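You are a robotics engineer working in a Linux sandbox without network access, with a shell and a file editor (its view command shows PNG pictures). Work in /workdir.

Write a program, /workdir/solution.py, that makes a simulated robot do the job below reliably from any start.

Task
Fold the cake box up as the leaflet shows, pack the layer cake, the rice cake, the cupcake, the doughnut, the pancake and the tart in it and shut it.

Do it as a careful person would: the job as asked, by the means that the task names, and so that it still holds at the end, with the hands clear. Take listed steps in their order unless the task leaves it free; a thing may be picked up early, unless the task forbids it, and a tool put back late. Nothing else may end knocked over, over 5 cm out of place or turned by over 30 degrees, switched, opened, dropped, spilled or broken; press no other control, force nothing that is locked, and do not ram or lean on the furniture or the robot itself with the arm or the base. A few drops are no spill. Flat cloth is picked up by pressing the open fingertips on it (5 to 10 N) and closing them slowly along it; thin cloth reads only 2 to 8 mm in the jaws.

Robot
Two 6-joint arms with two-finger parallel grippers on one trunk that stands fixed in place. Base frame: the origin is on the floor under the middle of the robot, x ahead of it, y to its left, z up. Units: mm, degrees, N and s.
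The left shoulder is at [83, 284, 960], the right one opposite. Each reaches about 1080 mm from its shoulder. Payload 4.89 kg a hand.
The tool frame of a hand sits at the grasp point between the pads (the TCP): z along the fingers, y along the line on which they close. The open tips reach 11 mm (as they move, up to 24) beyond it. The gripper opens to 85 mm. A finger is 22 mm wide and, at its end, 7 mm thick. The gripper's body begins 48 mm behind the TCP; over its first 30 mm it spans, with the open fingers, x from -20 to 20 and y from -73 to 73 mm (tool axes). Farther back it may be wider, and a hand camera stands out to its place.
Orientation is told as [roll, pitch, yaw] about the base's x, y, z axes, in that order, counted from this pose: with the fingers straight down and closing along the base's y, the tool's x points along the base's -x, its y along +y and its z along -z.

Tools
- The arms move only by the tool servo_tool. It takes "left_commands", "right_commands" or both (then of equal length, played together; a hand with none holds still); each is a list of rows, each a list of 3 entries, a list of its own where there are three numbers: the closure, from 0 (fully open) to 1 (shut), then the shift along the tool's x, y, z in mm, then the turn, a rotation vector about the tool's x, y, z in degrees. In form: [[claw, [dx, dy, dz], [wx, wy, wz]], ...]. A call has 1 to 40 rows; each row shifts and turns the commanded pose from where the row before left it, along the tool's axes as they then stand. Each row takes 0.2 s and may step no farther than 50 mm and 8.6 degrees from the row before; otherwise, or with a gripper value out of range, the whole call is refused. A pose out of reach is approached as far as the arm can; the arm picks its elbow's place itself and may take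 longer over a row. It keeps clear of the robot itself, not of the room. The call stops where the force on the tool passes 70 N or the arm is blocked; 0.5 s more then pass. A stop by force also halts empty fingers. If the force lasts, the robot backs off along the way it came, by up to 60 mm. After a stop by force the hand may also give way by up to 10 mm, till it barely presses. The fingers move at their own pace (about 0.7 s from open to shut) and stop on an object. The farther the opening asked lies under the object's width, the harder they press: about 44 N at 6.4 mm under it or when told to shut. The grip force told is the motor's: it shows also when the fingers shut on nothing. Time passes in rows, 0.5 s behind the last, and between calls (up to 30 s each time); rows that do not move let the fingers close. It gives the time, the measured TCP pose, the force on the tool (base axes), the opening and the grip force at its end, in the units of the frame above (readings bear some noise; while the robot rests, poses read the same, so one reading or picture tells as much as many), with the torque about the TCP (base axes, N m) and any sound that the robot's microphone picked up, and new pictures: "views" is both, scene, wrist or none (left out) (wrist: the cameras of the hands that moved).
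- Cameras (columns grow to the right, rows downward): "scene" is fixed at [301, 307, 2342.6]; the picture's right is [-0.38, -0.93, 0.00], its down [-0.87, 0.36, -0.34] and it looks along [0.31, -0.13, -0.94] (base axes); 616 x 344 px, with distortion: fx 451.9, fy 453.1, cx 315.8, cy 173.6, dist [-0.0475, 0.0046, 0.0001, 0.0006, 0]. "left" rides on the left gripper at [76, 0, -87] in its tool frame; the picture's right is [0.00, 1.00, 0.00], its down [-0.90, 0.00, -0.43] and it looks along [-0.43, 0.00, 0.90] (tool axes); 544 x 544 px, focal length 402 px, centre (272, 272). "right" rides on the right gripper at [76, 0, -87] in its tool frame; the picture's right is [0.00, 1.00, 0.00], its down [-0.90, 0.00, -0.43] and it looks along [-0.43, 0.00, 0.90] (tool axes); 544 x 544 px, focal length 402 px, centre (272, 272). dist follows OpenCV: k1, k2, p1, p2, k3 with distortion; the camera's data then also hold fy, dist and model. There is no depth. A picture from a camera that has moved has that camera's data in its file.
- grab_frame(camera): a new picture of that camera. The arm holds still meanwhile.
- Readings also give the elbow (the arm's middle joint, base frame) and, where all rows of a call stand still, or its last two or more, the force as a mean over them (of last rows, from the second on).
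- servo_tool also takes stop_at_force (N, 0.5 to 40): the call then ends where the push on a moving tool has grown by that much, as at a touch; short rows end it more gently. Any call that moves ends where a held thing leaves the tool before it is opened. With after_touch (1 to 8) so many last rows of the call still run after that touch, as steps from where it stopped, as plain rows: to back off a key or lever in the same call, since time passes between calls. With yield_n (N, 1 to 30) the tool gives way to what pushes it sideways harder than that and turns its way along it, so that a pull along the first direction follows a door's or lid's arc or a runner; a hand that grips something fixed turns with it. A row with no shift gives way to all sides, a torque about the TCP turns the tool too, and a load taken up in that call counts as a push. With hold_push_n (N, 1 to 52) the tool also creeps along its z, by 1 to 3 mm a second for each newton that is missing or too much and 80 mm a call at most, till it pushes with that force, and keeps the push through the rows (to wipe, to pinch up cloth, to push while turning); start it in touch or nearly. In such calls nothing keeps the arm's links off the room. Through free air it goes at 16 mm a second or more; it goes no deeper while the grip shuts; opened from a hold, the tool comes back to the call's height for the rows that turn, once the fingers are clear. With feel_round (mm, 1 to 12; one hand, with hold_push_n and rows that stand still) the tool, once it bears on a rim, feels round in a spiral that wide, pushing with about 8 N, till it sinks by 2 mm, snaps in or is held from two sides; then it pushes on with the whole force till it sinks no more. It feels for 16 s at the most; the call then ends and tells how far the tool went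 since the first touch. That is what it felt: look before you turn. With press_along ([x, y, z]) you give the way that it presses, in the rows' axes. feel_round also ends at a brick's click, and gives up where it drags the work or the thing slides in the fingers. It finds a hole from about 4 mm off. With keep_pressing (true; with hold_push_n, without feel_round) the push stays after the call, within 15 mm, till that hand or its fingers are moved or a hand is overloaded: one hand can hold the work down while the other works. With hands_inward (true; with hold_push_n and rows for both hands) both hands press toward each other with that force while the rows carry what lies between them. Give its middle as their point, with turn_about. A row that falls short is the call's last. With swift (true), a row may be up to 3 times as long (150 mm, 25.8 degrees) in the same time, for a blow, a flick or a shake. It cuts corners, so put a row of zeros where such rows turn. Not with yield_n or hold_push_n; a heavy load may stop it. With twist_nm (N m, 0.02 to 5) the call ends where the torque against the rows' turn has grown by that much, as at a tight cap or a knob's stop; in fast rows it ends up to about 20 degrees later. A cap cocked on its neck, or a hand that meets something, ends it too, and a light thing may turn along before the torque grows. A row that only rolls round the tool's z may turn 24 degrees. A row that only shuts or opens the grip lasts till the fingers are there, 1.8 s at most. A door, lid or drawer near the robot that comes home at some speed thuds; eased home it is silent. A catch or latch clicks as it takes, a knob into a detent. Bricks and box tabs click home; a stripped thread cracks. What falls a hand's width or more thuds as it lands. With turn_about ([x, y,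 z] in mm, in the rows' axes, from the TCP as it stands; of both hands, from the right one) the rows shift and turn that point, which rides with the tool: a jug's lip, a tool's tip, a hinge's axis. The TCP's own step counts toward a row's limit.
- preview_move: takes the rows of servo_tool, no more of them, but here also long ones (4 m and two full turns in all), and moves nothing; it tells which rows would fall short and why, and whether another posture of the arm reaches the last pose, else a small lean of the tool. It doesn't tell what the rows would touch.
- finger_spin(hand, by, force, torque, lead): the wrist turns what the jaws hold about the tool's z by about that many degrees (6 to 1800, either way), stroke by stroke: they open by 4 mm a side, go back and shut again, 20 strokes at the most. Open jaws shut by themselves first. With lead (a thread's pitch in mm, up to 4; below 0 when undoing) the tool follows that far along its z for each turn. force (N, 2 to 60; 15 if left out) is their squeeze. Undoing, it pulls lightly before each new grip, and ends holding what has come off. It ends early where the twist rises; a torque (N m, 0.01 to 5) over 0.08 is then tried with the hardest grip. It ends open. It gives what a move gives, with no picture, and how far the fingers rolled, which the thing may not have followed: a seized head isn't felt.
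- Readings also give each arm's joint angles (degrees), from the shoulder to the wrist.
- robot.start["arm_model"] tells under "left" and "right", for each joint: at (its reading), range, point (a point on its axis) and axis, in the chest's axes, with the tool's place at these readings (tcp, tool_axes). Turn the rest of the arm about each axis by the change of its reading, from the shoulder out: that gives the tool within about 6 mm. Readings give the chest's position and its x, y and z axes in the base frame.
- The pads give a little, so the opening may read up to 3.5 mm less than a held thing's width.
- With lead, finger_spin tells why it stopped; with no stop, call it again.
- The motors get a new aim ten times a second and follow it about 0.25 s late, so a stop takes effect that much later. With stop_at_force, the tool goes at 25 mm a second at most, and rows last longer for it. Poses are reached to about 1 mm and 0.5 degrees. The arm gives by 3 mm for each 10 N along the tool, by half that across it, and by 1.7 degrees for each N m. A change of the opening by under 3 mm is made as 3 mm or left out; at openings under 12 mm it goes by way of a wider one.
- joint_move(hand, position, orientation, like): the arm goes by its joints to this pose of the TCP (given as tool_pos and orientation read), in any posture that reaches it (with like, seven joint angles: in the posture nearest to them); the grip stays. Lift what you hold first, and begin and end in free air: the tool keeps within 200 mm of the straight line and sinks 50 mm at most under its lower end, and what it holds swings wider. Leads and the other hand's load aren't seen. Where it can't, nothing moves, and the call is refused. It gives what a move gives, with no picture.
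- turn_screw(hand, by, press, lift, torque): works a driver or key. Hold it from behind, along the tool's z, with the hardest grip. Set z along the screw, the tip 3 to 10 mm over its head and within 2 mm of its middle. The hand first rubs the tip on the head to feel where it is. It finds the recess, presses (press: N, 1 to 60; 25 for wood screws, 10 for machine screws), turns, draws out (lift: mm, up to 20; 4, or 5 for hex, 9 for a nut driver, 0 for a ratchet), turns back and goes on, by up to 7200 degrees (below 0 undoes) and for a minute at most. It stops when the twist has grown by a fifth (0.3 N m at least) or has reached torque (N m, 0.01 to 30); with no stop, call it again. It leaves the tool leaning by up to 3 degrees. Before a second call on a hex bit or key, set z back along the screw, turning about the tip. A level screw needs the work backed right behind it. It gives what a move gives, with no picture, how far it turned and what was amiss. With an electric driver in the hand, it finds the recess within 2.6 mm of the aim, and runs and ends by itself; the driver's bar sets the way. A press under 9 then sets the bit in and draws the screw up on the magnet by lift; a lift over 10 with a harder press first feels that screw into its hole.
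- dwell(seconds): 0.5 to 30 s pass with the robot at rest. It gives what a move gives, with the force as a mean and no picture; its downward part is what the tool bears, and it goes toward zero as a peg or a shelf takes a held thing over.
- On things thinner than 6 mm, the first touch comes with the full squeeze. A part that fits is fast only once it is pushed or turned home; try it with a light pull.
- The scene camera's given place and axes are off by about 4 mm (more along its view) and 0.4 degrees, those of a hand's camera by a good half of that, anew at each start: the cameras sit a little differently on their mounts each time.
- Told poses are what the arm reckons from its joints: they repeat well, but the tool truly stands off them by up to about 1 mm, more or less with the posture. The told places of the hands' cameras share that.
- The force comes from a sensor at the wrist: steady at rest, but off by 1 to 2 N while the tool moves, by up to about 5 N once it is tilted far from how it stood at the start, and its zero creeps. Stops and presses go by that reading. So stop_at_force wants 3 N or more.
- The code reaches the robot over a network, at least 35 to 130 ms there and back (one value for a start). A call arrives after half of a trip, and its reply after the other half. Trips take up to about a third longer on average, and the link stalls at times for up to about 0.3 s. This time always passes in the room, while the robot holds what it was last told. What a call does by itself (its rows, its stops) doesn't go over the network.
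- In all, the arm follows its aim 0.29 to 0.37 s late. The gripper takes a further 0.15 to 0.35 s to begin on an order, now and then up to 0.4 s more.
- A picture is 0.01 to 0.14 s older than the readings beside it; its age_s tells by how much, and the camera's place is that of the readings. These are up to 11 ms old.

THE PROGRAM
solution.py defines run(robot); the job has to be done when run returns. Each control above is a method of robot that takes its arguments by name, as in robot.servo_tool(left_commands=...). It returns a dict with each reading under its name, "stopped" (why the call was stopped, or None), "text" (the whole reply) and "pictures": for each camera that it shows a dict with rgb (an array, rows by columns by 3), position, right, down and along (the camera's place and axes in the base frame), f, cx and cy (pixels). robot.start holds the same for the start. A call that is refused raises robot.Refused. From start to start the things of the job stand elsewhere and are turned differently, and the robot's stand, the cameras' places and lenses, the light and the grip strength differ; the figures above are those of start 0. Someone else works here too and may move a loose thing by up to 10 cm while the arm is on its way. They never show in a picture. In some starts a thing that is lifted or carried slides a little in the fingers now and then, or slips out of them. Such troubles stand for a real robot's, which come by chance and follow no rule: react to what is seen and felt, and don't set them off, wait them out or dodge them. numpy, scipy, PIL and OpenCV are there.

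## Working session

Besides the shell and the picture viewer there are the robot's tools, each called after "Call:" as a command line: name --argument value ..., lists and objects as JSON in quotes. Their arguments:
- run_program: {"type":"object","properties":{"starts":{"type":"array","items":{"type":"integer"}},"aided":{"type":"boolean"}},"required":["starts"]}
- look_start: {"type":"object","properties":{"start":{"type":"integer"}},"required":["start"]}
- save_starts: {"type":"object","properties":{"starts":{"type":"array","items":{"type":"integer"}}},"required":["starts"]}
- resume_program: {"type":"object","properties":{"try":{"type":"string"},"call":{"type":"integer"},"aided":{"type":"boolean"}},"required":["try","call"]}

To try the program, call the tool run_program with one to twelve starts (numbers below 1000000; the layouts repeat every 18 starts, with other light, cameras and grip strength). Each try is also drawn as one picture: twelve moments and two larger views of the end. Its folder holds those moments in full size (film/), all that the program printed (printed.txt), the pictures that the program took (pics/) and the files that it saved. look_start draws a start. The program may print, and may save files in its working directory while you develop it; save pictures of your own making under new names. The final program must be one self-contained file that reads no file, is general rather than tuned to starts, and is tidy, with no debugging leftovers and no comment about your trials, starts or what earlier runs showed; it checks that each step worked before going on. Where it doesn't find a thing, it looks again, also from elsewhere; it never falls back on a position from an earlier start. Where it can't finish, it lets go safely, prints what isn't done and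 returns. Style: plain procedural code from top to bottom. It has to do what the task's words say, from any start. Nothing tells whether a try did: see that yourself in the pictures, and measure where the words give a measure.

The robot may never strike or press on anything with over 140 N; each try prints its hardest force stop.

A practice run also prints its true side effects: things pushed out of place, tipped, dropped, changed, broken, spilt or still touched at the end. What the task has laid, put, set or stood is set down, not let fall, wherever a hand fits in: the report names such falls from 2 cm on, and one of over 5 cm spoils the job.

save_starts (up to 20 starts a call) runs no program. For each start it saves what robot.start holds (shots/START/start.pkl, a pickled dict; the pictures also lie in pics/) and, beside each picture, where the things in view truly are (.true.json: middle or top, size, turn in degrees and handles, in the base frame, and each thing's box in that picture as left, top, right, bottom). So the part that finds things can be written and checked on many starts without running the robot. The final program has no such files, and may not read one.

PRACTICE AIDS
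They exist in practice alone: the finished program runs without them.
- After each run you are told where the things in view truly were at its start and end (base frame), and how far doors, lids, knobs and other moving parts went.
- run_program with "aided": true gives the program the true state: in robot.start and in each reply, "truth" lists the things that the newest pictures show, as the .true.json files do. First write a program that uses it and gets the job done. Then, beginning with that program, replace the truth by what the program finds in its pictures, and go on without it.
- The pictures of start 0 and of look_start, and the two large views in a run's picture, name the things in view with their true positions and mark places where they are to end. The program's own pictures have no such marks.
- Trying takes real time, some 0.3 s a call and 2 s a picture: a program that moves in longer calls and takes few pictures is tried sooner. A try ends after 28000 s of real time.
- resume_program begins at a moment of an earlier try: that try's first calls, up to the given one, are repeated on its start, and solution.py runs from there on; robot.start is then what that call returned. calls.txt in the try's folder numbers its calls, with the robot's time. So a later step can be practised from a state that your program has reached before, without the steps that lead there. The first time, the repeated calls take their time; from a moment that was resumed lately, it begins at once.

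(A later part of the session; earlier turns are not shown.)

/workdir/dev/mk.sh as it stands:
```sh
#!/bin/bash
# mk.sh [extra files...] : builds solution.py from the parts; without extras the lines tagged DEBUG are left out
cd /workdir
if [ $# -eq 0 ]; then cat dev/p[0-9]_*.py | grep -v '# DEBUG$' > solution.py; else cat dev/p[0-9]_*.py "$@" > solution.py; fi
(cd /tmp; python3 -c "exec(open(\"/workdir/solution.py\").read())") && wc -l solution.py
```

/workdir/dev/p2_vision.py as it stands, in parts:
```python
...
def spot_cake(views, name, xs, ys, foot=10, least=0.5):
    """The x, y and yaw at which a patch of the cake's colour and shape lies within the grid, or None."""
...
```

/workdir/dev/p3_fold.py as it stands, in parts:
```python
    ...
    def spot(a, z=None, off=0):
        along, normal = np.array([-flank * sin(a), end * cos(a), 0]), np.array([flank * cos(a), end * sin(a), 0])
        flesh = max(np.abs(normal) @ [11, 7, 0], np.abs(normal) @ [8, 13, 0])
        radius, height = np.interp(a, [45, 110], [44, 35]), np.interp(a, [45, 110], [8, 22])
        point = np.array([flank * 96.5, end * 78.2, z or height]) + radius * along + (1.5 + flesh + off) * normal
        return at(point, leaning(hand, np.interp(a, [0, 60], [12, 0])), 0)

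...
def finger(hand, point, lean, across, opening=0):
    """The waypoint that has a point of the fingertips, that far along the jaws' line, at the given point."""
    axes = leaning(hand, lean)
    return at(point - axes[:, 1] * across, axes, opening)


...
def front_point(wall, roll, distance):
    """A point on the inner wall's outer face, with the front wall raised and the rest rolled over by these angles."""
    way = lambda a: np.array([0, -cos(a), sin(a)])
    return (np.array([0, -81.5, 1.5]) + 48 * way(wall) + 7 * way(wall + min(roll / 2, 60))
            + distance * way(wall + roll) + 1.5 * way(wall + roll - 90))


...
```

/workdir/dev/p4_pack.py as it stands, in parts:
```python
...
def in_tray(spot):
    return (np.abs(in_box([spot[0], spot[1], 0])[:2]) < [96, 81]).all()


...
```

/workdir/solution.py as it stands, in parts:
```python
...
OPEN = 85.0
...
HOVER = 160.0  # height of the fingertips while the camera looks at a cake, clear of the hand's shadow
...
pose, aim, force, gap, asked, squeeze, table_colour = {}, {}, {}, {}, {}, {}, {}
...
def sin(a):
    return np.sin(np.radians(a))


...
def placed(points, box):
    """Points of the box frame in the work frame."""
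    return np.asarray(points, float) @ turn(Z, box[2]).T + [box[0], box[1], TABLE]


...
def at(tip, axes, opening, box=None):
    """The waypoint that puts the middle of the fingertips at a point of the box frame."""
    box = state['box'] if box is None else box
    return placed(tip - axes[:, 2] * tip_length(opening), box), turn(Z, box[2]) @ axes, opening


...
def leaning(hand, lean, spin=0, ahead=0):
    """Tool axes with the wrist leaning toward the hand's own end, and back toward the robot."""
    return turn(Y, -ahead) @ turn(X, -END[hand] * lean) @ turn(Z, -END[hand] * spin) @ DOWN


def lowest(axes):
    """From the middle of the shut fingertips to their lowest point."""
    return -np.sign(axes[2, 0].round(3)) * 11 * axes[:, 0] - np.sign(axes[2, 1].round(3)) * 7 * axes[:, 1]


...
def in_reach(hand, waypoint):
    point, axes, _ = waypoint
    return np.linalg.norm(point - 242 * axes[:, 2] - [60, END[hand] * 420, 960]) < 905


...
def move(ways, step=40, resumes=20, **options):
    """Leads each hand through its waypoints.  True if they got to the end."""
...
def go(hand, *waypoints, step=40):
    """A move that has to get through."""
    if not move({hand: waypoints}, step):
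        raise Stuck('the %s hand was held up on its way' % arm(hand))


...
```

```bash
cd /workdir && awk '{ if (length($0)>125) print FILENAME":"FNR": "$0 }' dev/p[0-9]_*.py
```

```text
dev/p2_vision.py:43:     return cv2.remap(view['rgb'], pixels, None, cv2.INTER_LINEAR), cv2.remap(view['clear'], pixels, None, cv2.INTER_LINEAR) > 0.99
dev/p2_vision.py:101:             values = least_squares(lambda v: np.append(weights * misses(v), stiffness * (v - usual)), values, x_scale='jac').x
dev/p2_vision.py:154:     return first_in_reach(hand, [(placed(y * Y + tilt @ offset, box), turn(Z, box[2]) @ tilt @ axes, OPEN) for tilt in tilts])
dev/p2_vision.py:172:             fits += [fit_box(views, edges, start + [0, y, 0], (14, 6, 3)) for start in (fits[0][0], rough) for y in (-20, 0, 20)]
dev/p2_vision.py:224:             outside = np.maximum(np.abs(along) - length / 2, np.abs(across) - width / 2) if length > width else np.hypot(u, v) - width / 2
dev/p3_fold.py:57:     return lambda points: map_coordinates(distance, [(points[:, 0] - xs[0]) / 4, (points[:, 1] - ys[0]) / 4], order=1, mode='nearest')
dev/p3_fold.py:66:     share = np.linspace(0, 1, int(max(np.linalg.norm(goal[:2] - start[:2]) / 10, abs(goal[2] - start[2]) / 2, 2)) + 1)[:, None]
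dev/p3_fold.py:69:     return way(max(bends, key=lambda bend: sum(min(room(placed(rim, box)).min(), 12) for box in way(bend)) - 0.05 * np.abs(bend).sum()))
dev/p3_fold.py:84:         spot = lambda hand, z, clear=1, box=None: at(notch[hand] + clear * off[hand] + z * Z - lowest(axes[hand]), axes[hand], 0, box)
dev/p3_fold.py:90:         move({hand: [spot(hand, level[hand])] + [spot(hand, level[hand], 0, box) for box in [way[0], *way, way[-1]]] for hand in 'FL'}, step=15)
dev/p3_fold.py:142:         arc = lambda a, press=9 + attempt: at(hinge + out * (miss + length * cos(a) + 1.5 * sin(a) + face - press) + Z * (low - 2 + length * sin(a)), axes, 0)
dev/p3_fold.py:143:         go(hand, *[arc(0, press) for press in (0, 2, 4, 6, 8)], *[arc(a) for a in (0, 0, 0, 2, 4, 7, 10, 14, 20, 26, 32, 36, 36, 36)])
dev/p3_fold.py:163:     go(hand, at(felt + out * (length + face + 5) + Z * max(low, heel), axes, 0), *[arc(a) for a in (11, 11, 11, *range(14, angle, 6), angle)])
dev/p3_fold.py:193:             go(hand, spot(60, 22), spot(60, 85), wall(75, 85), wall(75, 36), wall(92, 36), wall(92, 36), wall(75, 36), wall(75, 85), step=20)
dev/p3_fold.py:250:         go('F', *[finger('F', front_point(a, 10, 33) + corner * np.interp(a, [15, 50], [1, 0]), np.interp(a, [30, 90], [45, 30]), 7) for a in range(2, 91, 4)])
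dev/p3_fold.py:251:         go('F', *[finger('F', front_point(91, a, 32), np.interp(a, [10, 90], [30, 0]), np.interp(a, [85, 100], [7, -7])) for a in range(15, 126, 10)], step=4)
dev/p3_fold.py:254:         go('F', *[finger('F', front_point(wall, roll, 38), 0, 7) for wall, roll in ((90, 100), (90, 80), (80, 65), (65, 55), (45, 45))], step=8)
dev/p3_fold.py:271:     go('F', *[finger('F', front_point(wall, roll, 34) + line, 45, 28, 56) for wall, roll in ((50, 50), (65, 60), (80, 70), (90, 80), (90, 90))], step=6)
dev/p3_fold.py:288:     go('L', here('L', (0, 0, 25)), here('L', (0, 20, 60)), at(np.array([55, -10, 65]), leaning('L', 35, 90), 30), top(65, 60), top(64))
dev/p4_pack.py:8:         spot = spot_cake(views, name, np.arange(state['edge'], 1120, 2), np.arange(-750, 750, 2.0), least=0.65 if station else 0.5)
dev/p4_pack.py:24:         near, far = sorted(row, key=lambda name: not in_reach(hand, at(HOVER * Z, leaning(hand, 0, 0, 10), 0, spots[name] * [1, 1, 0])))
dev/p4_pack.py:38:     walls = np.minimum(95 - np.abs(x), 73 - np.abs(y)) if in_tray(frame) else np.maximum(np.abs(x) - 98, np.abs(y - 83) - 167)
dev/p4_pack.py:43:     """The most upright grasp with room and in reach: its frame on the table, its axes, the width in the jaws and the place in the box."""
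dev/p4_pack.py:64:     return first_in_reach(hand, [at(HOVER * Z, turn(turn(Z, -frame[2]) @ Y, -ahead) @ axes, opening, frame) for ahead in (0, 5, 10, 15)])
dev/p4_pack.py:87:     """Lifts the cake in a grip too light to dent it.  Gives the fingertips' places for it in the box and where it was, or None."""
dev/p4_pack.py:110:     return [first_in_reach(hand, [at(np.array([*corner, CARRY + 2 * ahead]), leaning(hand, 0, 0, ahead), asked[hand]) for ahead in (0, 10, 20, 30)])
```

```bash
cd /workdir && cp solution.py /tmp/before.py && python3 - <<'EOF'
def wrap(p, pairs):
    s=open(p).read()
    for head, anchor in pairs:
        # break the line after `head`; continuation lines up with the char after `anchor` in that line
        assert s.count(head)==1,(p,head,s.count(head))
        i=s.index(head); ls=s.rfind('\n',0,i)+1; end=i+len(head)
        line=s[ls:end]
        col=line.index(anchor)+len(anchor)
        s=s[:end]+'\n'+' '*col+s[end:].lstrip(' ')
    open(p,'w').write(s)
def rep(p, pairs):
    s=open(p).read()
    for a,b in pairs:
        assert s.count(a)==1,(p,a)
        s=s.replace(a,b)
    open(p,'w').write(s)
rep('dev/p2_vision.py',[("return cv2.remap(view['rgb'], pixels, None, cv2.INTER_LINEAR), cv2.remap(view['clear'], pixels, None, cv2.INTER_LINEAR) > 0.99",
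  "return (cv2.remap(view['rgb'], pixels, None, cv2.INTER_LINEAR),\n            cv2.remap(view['clear'], pixels, None, cv2.INTER_LINEAR) > 0.99)"),
  ("outside = np.maximum(np.abs(along) - length / 2, np.abs(across) - width / 2) if length > width else np.hypot(u, v) - width / 2",
   "outside = (np.maximum(np.abs(along) - length / 2, np.abs(across) - width / 2) if length > width\n                       else np.hypot(u, v) - width / 2)")])
wrap('dev/p2_vision.py',[("stiffness * (v - usual)),","least_squares("),("@ tilt @ axes, OPEN)","hand, ["),("[0, y, 0], (14, 6, 3))","+= [")])
wrap('dev/p3_fold.py',[("(points[:, 1] - ys[0]) / 4],","map_coordinates("),("+ z * Z - lowest(axes[hand]),",": at("),
  ("for box in [way[0], *way, way[-1]]]","move({"),("1.5 * sin(a) + face - press)",": at("),("for press in (0, 2, 4, 6, 8)],","go("),
  ("+ Z * max(low, heel), axes, 0),","go("),("spot(60, 22), spot(60, 85), wall(75, 85), wall(75, 36),","go("),
  ("corner * np.interp(a, [15, 50], [1, 0]),","finger("),("np.interp(a, [85, 100], [7, -7]))","*["),
  ("front_point(wall, roll, 38), 0, 7)","*["),("front_point(wall, roll, 34) + line, 45, 28, 56)","*["),("leaning('L', 35, 90), 30),","go(")])
rep('dev/p3_fold.py',[("    share = np.linspace(0, 1, int(max(np.linalg.norm(goal[:2] - start[:2]) / 10, abs(goal[2] - start[2]) / 2, 2)) + 1)[:, None]\n",
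  "    count = int(max(np.linalg.norm(goal[:2] - start[:2]) / 10, abs(goal[2] - start[2]) / 2, 2))\n    share = np.linspace(0, 1, count + 1)[:, None]\n"),
  ("    return way(max(bends, key=lambda bend: sum(min(room(placed(rim, box)).min(), 12) for box in way(bend)) - 0.05 * np.abs(bend).sum()))\n",
   "    clearance = lambda bend: sum(min(room(placed(rim, box)).min(), 12) for box in way(bend))\n    return way(max(bends, key=lambda bend: clearance(bend) - 0.05 * np.abs(bend).sum()))\n")])
wrap('dev/p4_pack.py',[("np.arange(-750, 750, 2.0),","spot_cake("),("@ Y, -ahead) @ axes, opening, frame)","hand, ["),("leaning(hand, 0, 0, ahead), asked[hand])","hand, [")])
rep('dev/p4_pack.py',[("        near, far = sorted(row, key=lambda name: not in_reach(hand, at(HOVER * Z, leaning(hand, 0, 0, 10), 0, spots[name] * [1, 1, 0])))\n",
  "        above = lambda name: at(HOVER * Z, leaning(hand, 0, 0, 10), 0, spots[name] * [1, 1, 0])\n        near, far = sorted(row, key=lambda name: not in_reach(hand, above(name)))\n"),
  ("walls = np.minimum(95 - np.abs(x), 73 - np.abs(y)) if in_tray(frame) else np.maximum(np.abs(x) - 98, np.abs(y - 83) - 167)",
   "walls = (np.minimum(95 - np.abs(x), 73 - np.abs(y)) if in_tray(frame)\n             else np.maximum(np.abs(x) - 98, np.abs(y - 83) - 167))"),
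  ("in reach: its frame on the table, its axes, the width in the jaws and the place in the box.","in reach.\n    Gives its frame on the table, its axes, the width in the jaws and the place in the box."),
  ("too light to dent it.  Gives the fingertips' places","too light to dent it.\n    Gives the fingertips' places")])
EOF
dev/mk.sh; awk '{ if (length($0)>125) print FILENAME":"FNR": "$0 }' solution.py; python3 - <<'EOF'
import ast,difflib
a=ast.unparse(ast.parse(open('/tmp/before.py').read())).split('\n'); b=ast.unparse(ast.parse(open('/workdir/solution.py').read())).split('\n')
for l in difflib.unified_diff(a,b,lineterm='',n=0): print(l[:190])
EOF
diff /tmp/before.py solution.py | grep '^>' | head -70
```

```text
1137 solution.py
--- 
+++ 
@@ -445 +445,2 @@
-    share = np.linspace(0, 1, int(max(np.linalg.norm(goal[:2] - start[:2]) / 10, abs(goal[2] - start[2]) / 2, 2)) + 1)[:, None]
+    count = int(max(np.linalg.norm(goal[:2] - start[:2]) / 10, abs(goal[2] - start[2]) / 2, 2))
+    share = np.linspace(0, 1, count + 1)[:, None]
@@ -448 +449,2 @@
-    return way(max(bends, key=lambda bend: sum((min(room(placed(rim, box)).min(), 12) for box in way(bend))) - 0.05 * np.abs(bend).sum()))
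+    clearance = lambda bend: sum((min(room(placed(rim, box)).min(), 12) for box in way(bend)))
+    return way(max(bends, key=lambda bend: clearance(bend) - 0.05 * np.abs(bend).sum()))
@@ -737 +739,2 @@
-        near, far = sorted(row, key=lambda name: not in_reach(hand, at(HOVER * Z, leaning(hand, 0, 0, 10), 0, spots[name] * [1, 1, 0])))
+        above = lambda name: at(HOVER * Z, leaning(hand, 0, 0, 10), 0, spots[name] * [1, 1, 0])
+        near, far = sorted(row, key=lambda name: not in_reach(hand, above(name)))
@@ -753 +756,2 @@
-    """The most upright grasp with room and in reach: its frame on the table, its axes, the width in the jaws and the place in the box."""
+    """The most upright grasp with room and in reach.
+    Gives its frame on the table, its axes, the width in the jaws and the place in the box."""
@@ -793 +797,2 @@
-    """Lifts the cake in a grip too light to dent it.  Gives the fingertips' places for it in the box and where it was, or None."""
+    """Lifts the cake in a grip too light to dent it.
+    Gives the fingertips' places for it in the box and where it was, or None."""
>     return (cv2.remap(view['rgb'], pixels, None, cv2.INTER_LINEAR),
>             cv2.remap(view['clear'], pixels, None, cv2.INTER_LINEAR) > 0.99)
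>             values = least_squares(lambda v: np.append(weights * misses(v), stiffness * (v - usual)),
>                                    values, x_scale='jac').x
>     return first_in_reach(hand, [(placed(y * Y + tilt @ offset, box), turn(Z, box[2]) @ tilt @ axes, OPEN)
>                                  for tilt in tilts])
>             fits += [fit_box(views, edges, start + [0, y, 0], (14, 6, 3))
>                      for start in (fits[0][0], rough) for y in (-20, 0, 20)]
>             outside = (np.maximum(np.abs(along) - length / 2, np.abs(across) - width / 2) if length > width
>                        else np.hypot(u, v) - width / 2)
>     return lambda points: map_coordinates(distance, [(points[:, 0] - xs[0]) / 4, (points[:, 1] - ys[0]) / 4],
>                                           order=1, mode='nearest')
>     count = int(max(np.linalg.norm(goal[:2] - start[:2]) / 10, abs(goal[2] - start[2]) / 2, 2))
>     share = np.linspace(0, 1, count + 1)[:, None]
>     clearance = lambda bend: sum(min(room(placed(rim, box)).min(), 12) for box in way(bend))
>     return way(max(bends, key=lambda bend: clearance(bend) - 0.05 * np.abs(bend).sum()))
>         spot = lambda hand, z, clear=1, box=None: at(notch[hand] + clear * off[hand] + z * Z - lowest(axes[hand]),
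>                                                      axes[hand], 0, box)
>         move({hand: [spot(hand, level[hand])] + [spot(hand, level[hand], 0, box) for box in [way[0], *way, way[-1]]]
>               for hand in 'FL'}, step=15)
>         arc = lambda a, press=9 + attempt: at(hinge + out * (miss + length * cos(a) + 1.5 * sin(a) + face - press)
>                                               + Z * (low - 2 + length * sin(a)), axes, 0)
>         go(hand, *[arc(0, press) for press in (0, 2, 4, 6, 8)],
>            *[arc(a) for a in (0, 0, 0, 2, 4, 7, 10, 14, 20, 26, 32, 36, 36, 36)])
>     go(hand, at(felt + out * (length + face + 5) + Z * max(low, heel), axes, 0),
>        *[arc(a) for a in (11, 11, 11, *range(14, angle, 6), angle)])
>             go(hand, spot(60, 22), spot(60, 85), wall(75, 85), wall(75, 36),
>                wall(92, 36), wall(92, 36), wall(75, 36), wall(75, 85), step=20)
>         go('F', *[finger('F', front_point(a, 10, 33) + corner * np.interp(a, [15, 50], [1, 0]),
>                          np.interp(a, [30, 90], [45, 30]), 7) for a in range(2, 91, 4)])
>         go('F', *[finger('F', front_point(91, a, 32), np.interp(a, [10, 90], [30, 0]), np.interp(a, [85, 100], [7, -7]))
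>                   for a in range(15, 126, 10)], step=4)
>         go('F', *[finger('F', front_point(wall, roll, 38), 0, 7)
>                   for wall, roll in ((90, 100), (90, 80), (80, 65), (65, 55), (45, 45))], step=8)
>     go('F', *[finger('F', front_point(wall, roll, 34) + line, 45, 28, 56)
>               for wall, roll in ((50, 50), (65, 60), (80, 70), (90, 80), (90, 90))], step=6)
>     go('L', here('L', (0, 0, 25)), here('L', (0, 20, 60)), at(np.array([55, -10, 65]), leaning('L', 35, 90), 30),
>        top(65, 60), top(64))
>         spot = spot_cake(views, name, np.arange(state['edge'], 1120, 2), np.arange(-750, 750, 2.0),
>                          least=0.65 if station else 0.5)
>         above = lambda name: at(HOVER * Z, leaning(hand, 0, 0, 10), 0, spots[name] * [1, 1, 0])
>         near, far = sorted(row, key=lambda name: not in_reach(hand, above(name)))
>     walls = (np.minimum(95 - np.abs(x), 73 - np.abs(y)) if in_tray(frame)
>              else np.maximum(np.abs(x) - 98, np.abs(y - 83) - 167))
>     """The most upright grasp with room and in reach.
>     Gives its frame on the table, its axes, the width in the jaws and the place in the box."""
>     return first_in_reach(hand, [at(HOVER * Z, turn(turn(Z, -frame[2]) @ Y, -ahead) @ axes, opening, frame)
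>                                  for ahead in (0, 5, 10, 15)])
>     """Lifts the cake in a grip too light to dent it.
>     Gives the fingertips' places for it in the box and where it was, or None."""
>     return [first_in_reach(hand, [at(np.array([*corner, CARRY + 2 * ahead]), leaning(hand, 0, 0, ahead), asked[hand])
>                                   for ahead in (0, 10, 20, 30)])
```

Call:
run_program --starts '[100,101,102,103,104,105,106,107,108,109,110,111]'

```text
start 100: the program ran to its end; ended at 881 s after 404 calls; force stops 0; side effects: none; picture: runs/065_start100/film.png
truly, at the start (base frame, mm): cake box middle [794.0, 93.0, 741.0], turned 23.0 degrees; layer cake middle [949.0, 456.0, 765.0], turned 67.0 degrees; cake box inside top [794.0, 95.0, 743.0], turned 23.0 degrees; rice cake middle [774.0, -281.0, 765.0], turned -84.0 degrees; cupcake middle [878.0, 502.0, 767.0], turned 55.0 degrees; doughnut middle [859.0, -287.0, 760.0], turned -96.0 degrees; pancake middle [806.0, 548.0, 761.0], turned 70.0 degrees; tart middle [943.0, -293.0, 761.0], turned -81.0 degrees; cake box lid flap middle [676.0, 371.0, 741.0], turned to 0.0 degrees (shut 90.0, open 0.0); cake box left lid wing middle [610.0, 243.0, 741.0], turned to 0.0 degrees (shut 90.0, open 0.0); cake box lid middle [713.0, 283.0, 741.0], turned to -0.0 degrees (shut 90.0, open 0.0); cake box left back ear middle [642.0, 143.0, 741.0], turned to 0.0 degrees (shut 90.0, open 0.0); cake box right lid wing middle [814.0, 329.0, 741.0], turned to 0.0 degrees (shut 90.0, open 0.0); cake box back wall middle [753.0, 191.0, 741.0], turned to -0.0 degrees (shut 90.0, open 0.0); cake box right back ear middle [864.0, 237.0, 741.0], turned to 0.0 degrees (shut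 90.0, open 0.0); leaf board middle [878.0, 502.0, 745.0], turned 60.0 degrees
truly, at the end (base frame, mm): cake box middle [757.0, -41.0, 741.0], turned 0.0 degrees; layer cake middle [702.0, -7.0, 758.0], turned 0.0 degrees; cake box inside top [757.0, -40.0, 743.0], turned 0.0 degrees; rice cake middle [702.0, -73.0, 758.0], turned 0.0 degrees; cupcake middle [751.0, -1.0, 760.0], turned 48.0 degrees; doughnut middle [758.0, -66.0, 753.0], turned -107.0 degrees; pancake middle [804.0, -4.0, 754.0], turned 0.0 degrees; tart middle [809.0, -67.0, 754.0], turned -89.0 degrees; leaf board middle [859.0, -287.0, 745.0], turned -91.0 degrees; cake box wall top middle [757.0, -120.0, 789.0], turned to 94.1 degrees (shut 90.0, open 0.0); cake box front wall middle [757.0, -123.0, 766.0], turned to 89.4 degrees (shut 90.0, open 0.0); cake box back wall middle [756.0, 41.0, 766.0], turned to 87.6 degrees (shut 90.0, open 0.0); cake box inner wall middle [757.0, -116.0, 765.0], turned to 85.0 degrees (shut 90.0, open 0.0); cake box lid flap middle [757.0, -112.0, 764.0], turned to 85.1 degrees (shut 90.0, open 0.0); cake box left back ear middle [687.0, 36.0, 765.0], turned to 90.6 degrees (shut 90.0, open 0.0); cake box right back ear middle [826.0, 37.0, 766.0], turned to 90.7 degrees (shut 90.0, open 0.0)
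truly, parts that move: cake box lid flap turns from 90 (shut) to 0 (open) degrees: 0 at the start, 0 to 103.3 on the way, 85.1 at the end; cake box left lid wing turns from 90 (shut) to 0 (open) degrees: 0 at the start, 0 to 163.9 on the way, 96.1 at the end; cake box lid turns from 90 (shut) to 0 (open) degrees: -0 at the start, -1.3 to 94.6 on the way, 94.6 at the end; cake box left back ear turns from 90 (shut) to 0 (open) degrees: 0 at the start, -36.4 to 159.9 on the way, 90.6 at the end; cake box right lid wing turns from 90 (shut) to 0 (open) degrees: 0 at the start, 0 to 161.4 on the way, 94.6 at the end; cake box back wall turns from 90 (shut) to 0 (open) degrees: -0 at the start, -0 to 90.7 on the way, 87.6 at the end; cake box right back ear turns from 90 (shut) to 0 (open) degrees: 0 at the start, -27.9 to 163.3 on the way, 90.7 at the end; cake box left side turns from 90 (shut) to 0 (open) degrees: 0 at the start, -0.5 to 148.6 on the way, 90 at the end
The box is folded, packed and shut.

start 101: the program ran to its end; ended at 883 s after 407 calls; force stops 0; side effects: none; picture: runs/065_start101/film.png
truly, at the start (base frame, mm): cake box middle [819.0, -74.0, 741.0], turned 5.0 degrees; layer cake middle [748.0, 389.0, 765.0], turned -114.0 degrees; cake box inside top [819.0, -72.0, 743.0], turned 5.0 degrees; rice cake middle [804.0, -566.0, 765.0], turned 22.0 degrees; cupcake middle [819.0, 342.0, 767.0], turned -126.0 degrees; doughnut middle [786.0, -483.0, 760.0], turned 10.0 degrees; pancake middle [889.0, 294.0, 761.0], turned -111.0 degrees; tart middle [768.0, -400.0, 761.0], turned 25.0 degrees; cake box left lid wing middle [692.0, 126.0, 741.0], turned to 0.0 degrees (shut 90.0, open 0.0); cake box left front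 ear middle [708.0, -191.0, 741.0], turned to -0.0 degrees (shut 90.0, open 0.0); cake box left back ear middle [690.0, 21.0, 741.0], turned to 0.0 degrees (shut 90.0, open 0.0); leaf board middle [786.0, -483.0, 745.0], turned 15.0 degrees; cake box inner wall middle [832.0, -233.0, 741.0], turned to 0.0 degrees (shut 90.0, open 0.0); cake box wall top middle [830.0, -207.0, 741.0], turned to -0.0 degrees (shut 90.0, open 0.0); cake box front wall middle [828.0, -179.0, 741.0], turned to -0.0 degrees (shut 90.0, open 0.0); cake box lid middle [802.0, 132.0, 741.0], turned to 0.0 degrees (shut 90.0, open 0.0)
truly, at the end (base frame, mm): cake box middle [706.0, -68.0, 741.0], turned 0.0 degrees; layer cake middle [653.0, -32.0, 758.0], turned 179.0 degrees; cake box inside top [706.0, -66.0, 743.0], turned 0.0 degrees; rice cake middle [652.0, -98.0, 758.0], turned -1.0 degrees; cupcake middle [700.0, -28.0, 760.0], turned -120.0 degrees; doughnut middle [706.0, -92.0, 753.0], turned 14.0 degrees; pancake middle [753.0, -32.0, 754.0], turned 180.0 degrees; tart middle [760.0, -96.0, 754.0], turned 22.0 degrees; leaf board middle [786.0, -483.0, 745.0], turned 15.0 degrees; leaf board middle [819.0, 342.0, 745.0], turned -121.0 degrees; cake box wall top middle [706.0, -146.0, 789.0], turned to 94.7 degrees (shut 90.0, open 0.0); cake box front wall middle [706.0, -150.0, 766.0], turned to 89.4 degrees (shut 90.0, open 0.0); cake box back wall middle [706.0, 15.0, 766.0], turned to 87.6 degrees (shut 90.0, open 0.0); cake box inner wall middle [706.0, -142.0, 765.0], turned to 84.4 degrees (shut 90.0, open 0.0); cake box lid flap middle [706.0, -138.0, 765.0], turned to 85.5 degrees (shut 90.0, open 0.0); cake box left back ear middle [637.0, 11.0, 765.0], turned to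 90.5 degrees (shut 90.0, open 0.0)
truly, parts that move: cake box left lid wing turns from 90 (shut) to 0 (open) degrees: 0 at the start, -0.4 to 163.4 on the way, 95.9 at the end; cake box left front ear turns from 90 (shut) to 0 (open) degrees: -0 at the start, -38.8 to 154.9 on the way, 89.6 at the end; cake box left back ear turns from 90 (shut) to 0 (open) degrees: 0 at the start, -38.7 to 159.4 on the way, 90.5 at the end; cake box inner wall turns from 90 (shut) to 0 (open) degrees: 0 at the start, 0 to 109.6 on the way, 84.4 at the end; cake box wall top turns from 90 (shut) to 0 (open) degrees: -0 at the start, -0 to 97.7 on the way, 94.7 at the end; cake box front wall turns from 90 (shut) to 0 (open) degrees: -0 at the start, -0 to 90.4 on the way, 89.4 at the end; cake box lid turns from 90 (shut) to 0 (open) degrees: 0 at the start, -0.4 to 94.2 on the way, 94.2 at the end; cake box left side turns from 90 (shut) to 0 (open) degrees: 0 at the start, -0.1 to 149.1 on the way, 90 at the end
The box is folded, packed and shut.

start 102: the program ran to its end; ended at 859 s after 395 calls; force stops 0; side effects: kuih rice broken; picture: runs/065_start102/film.png
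truly, at the start (base frame, mm): cake box middle [768.0, 37.0, 741.0], turned -179.0 degrees; layer cake middle [779.0, 330.0, 765.0], turned -80.0 degrees; cake box inside top [769.0, 36.0, 743.0], turned -179.0 degrees; rice cake middle [744.0, -498.0, 765.0], turned -107.0 degrees; cupcake middle [864.0, 330.0, 767.0], turned -92.0 degrees; doughnut middle [820.0, -536.0, 760.0], turned -119.0 degrees; pancake middle [950.0, 330.0, 761.0], turned -77.0 degrees; tart middle [897.0, -573.0, 761.0], turned -104.0 degrees; cake box lid flap middle [776.0, -265.0, 741.0], turned to 0.0 degrees (shut 90.0, open 0.0); leaf board middle [820.0, -536.0, 745.0], turned -114.0 degrees; cake box right lid wing middle [663.0, -174.0, 741.0], turned to 0.0 degrees (shut 90.0, open 0.0); cake box lid middle [773.0, -169.0, 741.0], turned to 0.0 degrees (shut 90.0, open 0.0); cake box left lid wing middle [884.0, -169.0, 741.0], turned to 0.0 degrees (shut 90.0, open 0.0); cake box right back ear middle [651.0, -71.0, 741.0], turned to 0.0 degrees (shut 90.0, open 0.0); cake box back wall middle [771.0, -68.0, 741.0], turned to -0.0 degrees (shut 90.0, open 0.0)
truly, at the end (base frame, mm): cake box inside top [706.0, 64.0, 743.0], turned 180.0 degrees; leaf board middle [864.0, 330.0, 745.0], turned -87.0 degrees; cake box wall top middle [707.0, 145.0, 789.0], turned to 94.5 degrees (shut 90.0, open 0.0); cake box front wall middle [707.0, 148.0, 766.0], turned to 89.4 degrees (shut 90.0, open 0.0); cake box back wall middle [706.0, -17.0, 766.0], turned to 87.6 degrees (shut 90.0, open 0.0); cake box inner wall middle [707.0, 141.0, 765.0], turned to 84.7 degrees (shut 90.0, open 0.0); cake box right front ear middle [639.0, 144.0, 765.0], turned to 89.6 degrees (shut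 90.0, open 0.0); cake box lid flap middle [707.0, 136.0, 765.0], turned to 85.6 degrees (shut 90.0, open 0.0); cake box right back ear middle [637.0, -12.0, 765.0], turned to 90.9 degrees (shut 90.0, open 0.0); box leaflet middle [1032.0, -179.0, 873.0], turned -92.0 degrees; cake box lid middle [706.0, 59.0, 787.0], turned to 94.1 degrees (shut 90.0, open 0.0); leaf board middle [820.0, -536.0, 745.0], turned -114.0 degrees; cake box right lid wing middle [616.0, 62.0, 769.0], turned to 94.9 degrees (shut 90.0, open 0.0); cake box right side middle [610.0, 66.0, 766.0], turned to 90.1 degrees (shut 90.0, open 0.0); cake box left lid wing middle [797.0, 61.0, 769.0], turned to 94.7 degrees (shut 90.0, open 0.0); cake box left side middle [803.0, 66.0, 766.0], turned to 89.7 degrees (shut 90.0, open 0.0)
truly, parts that move: cake box lid flap turns from 90 (shut) to 0 (open) degrees: 0 at the start, 0 to 101.8 on the way, 85.6 at the end; cake box right lid wing turns from 90 (shut) to 0 (open) degrees: 0 at the start, 0 to 161.9 on the way, 94.9 at the end; cake box lid turns from 90 (shut) to 0 (open) degrees: 0 at the start, -1.3 to 94.1 on the way, 94.1 at the end; cake box left lid wing turns from 90 (shut) to 0 (open) degrees: 0 at the start, 0 to 161.7 on the way, 94.7 at the end; cake box right back ear turns from 90 (shut) to 0 (open) degrees: 0 at the start, -30.8 to 158.1 on the way, 90.9 at the end; cake box back wall turns from 90 (shut) to 0 (open) degrees: -0 at the start, -0 to 90.7 on the way, 87.6 at the end; cake box right front ear turns from 90 (shut) to 0 (open) degrees: -0 at the start, -30.8 to 144.7 on the way, 89.6 at the end; cake box wall top turns from 90 (shut) to 0 (open) degrees: -0 at the start, -0 to 94.6 on the way, 94.5 at the end
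The box is folded, packed and shut.

start 103: the program ran to its end; ended at 850 s after 394 calls; force stops 0; side effects: none; picture: runs/065_start103/film.png
truly, at the start (base frame, mm): cake box middle [810.0, -118.0, 741.0], turned 175.0 degrees; layer cake middle [727.0, 442.0, 765.0], turned -142.0 degrees; cake box inside top [810.0, -119.0, 743.0], turned 175.0 degrees; rice cake middle [1038.0, -536.0, 765.0], turned 120.0 degrees; cupcake middle [768.0, 367.0, 767.0], turned -154.0 degrees; doughnut middle [959.0, -566.0, 760.0], turned 108.0 degrees; pancake middle [808.0, 292.0, 761.0], turned -139.0 degrees; tart middle [879.0, -596.0, 761.0], turned 123.0 degrees; cake box right lid wing middle [681.0, -316.0, 741.0], turned to 0.0 degrees (shut 90.0, open 0.0); cake box right back ear middle [680.0, -211.0, 741.0], turned to 0.0 degrees (shut 90.0, open 0.0); cake box lid middle [791.0, -323.0, 741.0], turned to 0.0 degrees (shut 90.0, open 0.0); cake box back wall middle [800.0, -223.0, 741.0], turned to -0.0 degrees (shut 90.0, open 0.0); cake box lid flap middle [782.0, -419.0, 741.0], turned to 0.0 degrees (shut 90.0, open 0.0); cake box right side middle [690.0, -107.0, 741.0], turned to 0.0 degrees (shut 90.0, open 0.0); leaf board middle [768.0, 367.0, 745.0], turned -149.0 degrees; cake box left lid wing middle [901.0, -336.0, 741.0], turned to 0.0 degrees (shut 90.0, open 0.0)
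truly, at the end (base frame, mm): cake box inside top [706.0, 65.0, 743.0], turned -180.0 degrees; leaf board middle [768.0, 367.0, 745.0], turned -149.0 degrees; cake box wall top middle [706.0, 145.0, 789.0], turned to 92.4 degrees (shut 90.0, open 0.0); cake box front wall middle [706.0, 149.0, 766.0], turned to 89.4 degrees (shut 90.0, open 0.0); cake box back wall middle [707.0, -16.0, 766.0], turned to 87.6 degrees (shut 90.0, open 0.0); cake box inner wall middle [706.0, 142.0, 766.0], turned to 86.7 degrees (shut 90.0, open 0.0); cake box right front ear middle [638.0, 145.0, 766.0], turned to 89.6 degrees (shut 90.0, open 0.0); cake box lid flap middle [706.0, 137.0, 766.0], turned to 85.8 degrees (shut 90.0, open 0.0); cake box lid middle [706.0, 60.0, 787.0], turned to 93.9 degrees (shut 90.0, open 0.0); cake box right lid wing middle [616.0, 62.0, 769.0], turned to 94.4 degrees (shut 90.0, open 0.0); cake box right side middle [610.0, 66.0, 766.0], turned to 89.7 degrees (shut 90.0, open 0.0); cake box left lid wing middle [797.0, 63.0, 769.0], turned to 93.5 degrees (shut 90.0, open 0.0); cake box left side middle [803.0, 68.0, 766.0], turned to 89.5 degrees (shut 90.0, open 0.0)
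truly, parts that move: cake box right lid wing turns from 90 (shut) to 0 (open) degrees: 0 at the start, -0.2 to 161.3 on the way, 94.4 at the end; cake box right back ear turns from 90 (shut) to 0 (open) degrees: 0 at the start, -27.9 to 162 on the way, 91.1 at the end; cake box lid turns from 90 (shut) to 0 (open) degrees: 0 at the start, -1.3 to 93.9 on the way, 93.9 at the end; cake box back wall turns from 90 (shut) to 0 (open) degrees: -0 at the start, -0 to 90.7 on the way, 87.6 at the end; cake box lid flap turns from 90 (shut) to 0 (open) degrees: 0 at the start, 0 to 103.1 on the way, 85.8 at the end; cake box right side turns from 90 (shut) to 0 (open) degrees: 0 at the start, -0.2 to 146.7 on the way, 89.7 at the end; cake box left lid wing turns from 90 (shut) to 0 (open) degrees: 0 at the start, 0 to 159.8 on the way, 93.5 at the end; cake box right front ear turns from 90 (shut) to 0 (open) degrees: -0 at the start, -27.9 to 156.3 on the way, 89.6 at the end
The box is folded, packed and shut.

start 104: the program ran to its end; ended at 888 s after 405 calls; force stops 0; side effects: none; picture: runs/065_start104/film.png
truly, at the start (base frame, mm): cake box middle [818.0, 131.0, 741.0], turned 170.0 degrees; layer cake middle [751.0, 419.0, 765.0], turned -31.0 degrees; cake box inside top [818.0, 129.0, 743.0], turned 170.0 degrees; rice cake middle [829.0, -448.0, 765.0], turned -17.0 degrees; cupcake middle [807.0, 483.0, 767.0], turned -43.0 degrees; doughnut middle [867.0, -372.0, 760.0], turned -29.0 degrees; pancake middle [862.0, 548.0, 761.0], turned -28.0 degrees; tart middle [905.0, -295.0, 761.0], turned -14.0 degrees; cake box right front ear middle [718.0, 257.0, 741.0], turned to -0.0 degrees (shut 90.0, open 0.0); leaf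 board middle [807.0, 483.0, 745.0], turned -38.0 degrees; cake box inner wall middle [845.0, 288.0, 741.0], turned to 0.0 degrees (shut 90.0, open 0.0); cake box wall top middle [841.0, 262.0, 741.0], turned to -0.0 degrees (shut 90.0, open 0.0); cake box front wall middle [836.0, 235.0, 741.0], turned to -0.0 degrees (shut 90.0, open 0.0); cake box right side middle [699.0, 151.0, 741.0], turned to 0.0 degrees (shut 90.0, open 0.0); cake box left front ear middle [955.0, 216.0, 741.0], turned to -0.0 degrees (shut 90.0, open 0.0); cake box right back ear middle [682.0, 47.0, 741.0], turned to 0.0 degrees (shut 90.0, open 0.0)
truly, at the end (base frame, mm): cake box inside top [706.0, 73.0, 743.0], turned -180.0 degrees; leaf board middle [807.0, 483.0, 745.0], turned -38.0 degrees; cake box wall top middle [706.0, 153.0, 789.0], turned to 94.5 degrees (shut 90.0, open 0.0); leaf board middle [867.0, -372.0, 745.0], turned -24.0 degrees; cake box front wall middle [706.0, 157.0, 766.0], turned to 89.4 degrees (shut 90.0, open 0.0); cake box back wall middle [707.0, -8.0, 766.0], turned to 87.8 degrees (shut 90.0, open 0.0); cake box inner wall middle [706.0, 149.0, 765.0], turned to 84.7 degrees (shut 90.0, open 0.0); cake box right front ear middle [638.0, 153.0, 766.0], turned to 89.6 degrees (shut 90.0, open 0.0); cake box lid flap middle [706.0, 145.0, 763.0], turned to 85.0 degrees (shut 90.0, open 0.0); cake box lid middle [706.0, 68.0, 786.0], turned to 94.7 degrees (shut 90.0, open 0.0); cake box right lid wing middle [616.0, 69.0, 768.0], turned to 95.8 degrees (shut 90.0, open 0.0); cake box right side middle [610.0, 74.0, 766.0], turned to 89.9 degrees (shut 90.0, open 0.0); cake box left lid wing middle [796.0, 71.0, 768.0], turned to 96.4 degrees (shut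 90.0, open 0.0); cake box left side middle [803.0, 75.0, 766.0], turned to 89.7 degrees (shut 90.0, open 0.0)
truly, parts that move: cake box right front ear turns from 90 (shut) to 0 (open) degrees: -0 at the start, -39.7 to 155.1 on the way, 89.6 at the end; cake box inner wall turns from 90 (shut) to 0 (open) degrees: 0 at the start, 0 to 107.4 on the way, 84.7 at the end; cake box wall top turns from 90 (shut) to 0 (open) degrees: -0 at the start, -0 to 97.7 on the way, 94.5 at the end; cake box front wall turns from 90 (shut) to 0 (open) degrees: -0 at the start, -0 to 90.5 on the way, 89.4 at the end; cake box right side turns from 90 (shut) to 0 (open) degrees: 0 at the start, -0.6 to 149.4 on the way, 89.9 at the end; cake box left front ear turns from 90 (shut) to 0 (open) degrees: -0 at the start, -27.9 to 158.1 on the way, 89.6 at the end; cake box right back ear turns from 90 (shut) to 0 (open) degrees: 0 at the start, -39.7 to 161.7 on the way, 92.1 at the end; cake box right lid wing turns from 90 (shut) to 0 (open) degrees: 0 at the start, -0.9 to 163.3 on the way, 95.8 at the end
The box is folded, packed and shut.

start 105: the program ran to its end; ended at 964 s after 464 calls; force stops 0; side effects: none; picture: runs/065_start105/film.png
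truly, at the start (base frame, mm): cake box middle [772.0, 45.0, 741.0], turned -161.0 degrees; layer cake middle [873.0, 461.0, 765.0], turned 106.0 degrees; cake box inside top [773.0, 44.0, 743.0], turned -161.0 degrees; rice cake middle [837.0, -469.0, 765.0], turned 47.0 degrees; cupcake middle [788.0, 451.0, 767.0], turned 94.0 degrees; doughnut middle [785.0, -401.0, 760.0], turned 35.0 degrees; pancake middle [703.0, 442.0, 761.0], turned 109.0 degrees; tart middle [733.0, -334.0, 761.0], turned 50.0 degrees; cake box inner wall middle [720.0, 197.0, 741.0], turned to 0.0 degrees (shut 90.0, open 0.0); cake box right lid wing middle [736.0, -189.0, 741.0], turned to 0.0 degrees (shut 90.0, open 0.0); leaf board middle [785.0, -401.0, 745.0], turned 40.0 degrees; cake box wall top middle [729.0, 171.0, 741.0], turned to -0.0 degrees (shut 90.0, open 0.0); cake box right front ear middle [623.0, 108.0, 741.0], turned to -0.0 degrees (shut 90.0, open 0.0); cake box front wall middle [738.0, 145.0, 741.0], turned to -0.0 degrees (shut 90.0, open 0.0); cake box lid flap middle [870.0, -241.0, 741.0], turned to 0.0 degrees (shut 90.0, open 0.0); cake box lid middle [839.0, -150.0, 741.0], turned to 0.0 degrees (shut 90.0, open 0.0)
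truly, at the end (base frame, mm): cake box middle [707.0, 90.0, 741.0], turned -180.0 degrees; cake box inside top [707.0, 88.0, 743.0], turned -180.0 degrees; leaf board middle [788.0, 451.0, 745.0], turned 99.0 degrees; leaf board middle [779.0, -405.0, 745.0], turned 43.0 degrees; cake box wall top middle [707.0, 169.0, 789.0], turned to 94.1 degrees (shut 90.0, open 0.0); cake box front wall middle [707.0, 172.0, 766.0], turned to 89.4 degrees (shut 90.0, open 0.0); cake box back wall middle [707.0, 7.0, 766.0], turned to 87.7 degrees (shut 90.0, open 0.0); cake box inner wall middle [707.0, 165.0, 765.0], turned to 85.0 degrees (shut 90.0, open 0.0); cake box right front ear middle [640.0, 168.0, 765.0], turned to 89.6 degrees (shut 90.0, open 0.0); cake box lid flap middle [707.0, 160.0, 763.0], turned to 84.9 degrees (shut 90.0, open 0.0); cake box lid middle [707.0, 83.0, 786.0], turned to 94.8 degrees (shut 90.0, open 0.0); cake box right lid wing middle [617.0, 85.0, 768.0], turned to 96.0 degrees (shut 90.0, open 0.0); cake box right side middle [611.0, 90.0, 766.0], turned to 90.1 degrees (shut 90.0, open 0.0); cake box left lid wing middle [797.0, 86.0, 768.0], turned to 95.6 degrees (shut 90.0, open 0.0); cake box left side middle [804.0, 90.0, 766.0], turned to 89.8 degrees (shut 90.0, open 0.0)
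truly, parts that move: cake box inner wall turns from 90 (shut) to 0 (open) degrees: 0 at the start, 0 to 107.9 on the way, 85 at the end; cake box right lid wing turns from 90 (shut) to 0 (open) degrees: 0 at the start, 0 to 163.7 on the way, 96 at the end; cake box wall top turns from 90 (shut) to 0 (open) degrees: -0 at the start, -0 to 98.1 on the way, 94.1 at the end; cake box right front ear turns from 90 (shut) to 0 (open) degrees: -0 at the start, -37.1 to 159.6 on the way, 89.6 at the end; cake box front wall turns from 90 (shut) to 0 (open) degrees: -0 at the start, -0 to 90.5 on the way, 89.4 at the end; cake box lid flap turns from 90 (shut) to 0 (open) degrees: 0 at the start, 0 to 103.5 on the way, 84.9 at the end; cake box lid turns from 90 (shut) to 0 (open) degrees: 0 at the start, -1.3 to 94.8 on the way, 94.8 at the end; cake box right back ear turns from 90 (shut) to 0 (open) degrees: 0 at the start, -37 to 162 on the way, 90.9 at the end
The box is folded, packed and shut.

start 106: the program ran to its end; ended at 854 s after 390 calls; force stops 0; side effects: none; picture: runs/065_start106/film.png
truly, at the start (base frame, mm): cake box middle [822.0, -41.0, 741.0], turned 7.0 degrees; layer cake middle [873.0, 411.0, 765.0], turned -8.0 degrees; cake box inside top [822.0, -39.0, 743.0], turned 7.0 degrees; rice cake middle [876.0, -476.0, 765.0], turned -12.0 degrees; cupcake middle [899.0, 492.0, 767.0], turned -20.0 degrees; doughnut middle [907.0, -397.0, 760.0], turned -24.0 degrees; pancake middle [925.0, 573.0, 761.0], turned -5.0 degrees; tart middle [938.0, -318.0, 761.0], turned -9.0 degrees
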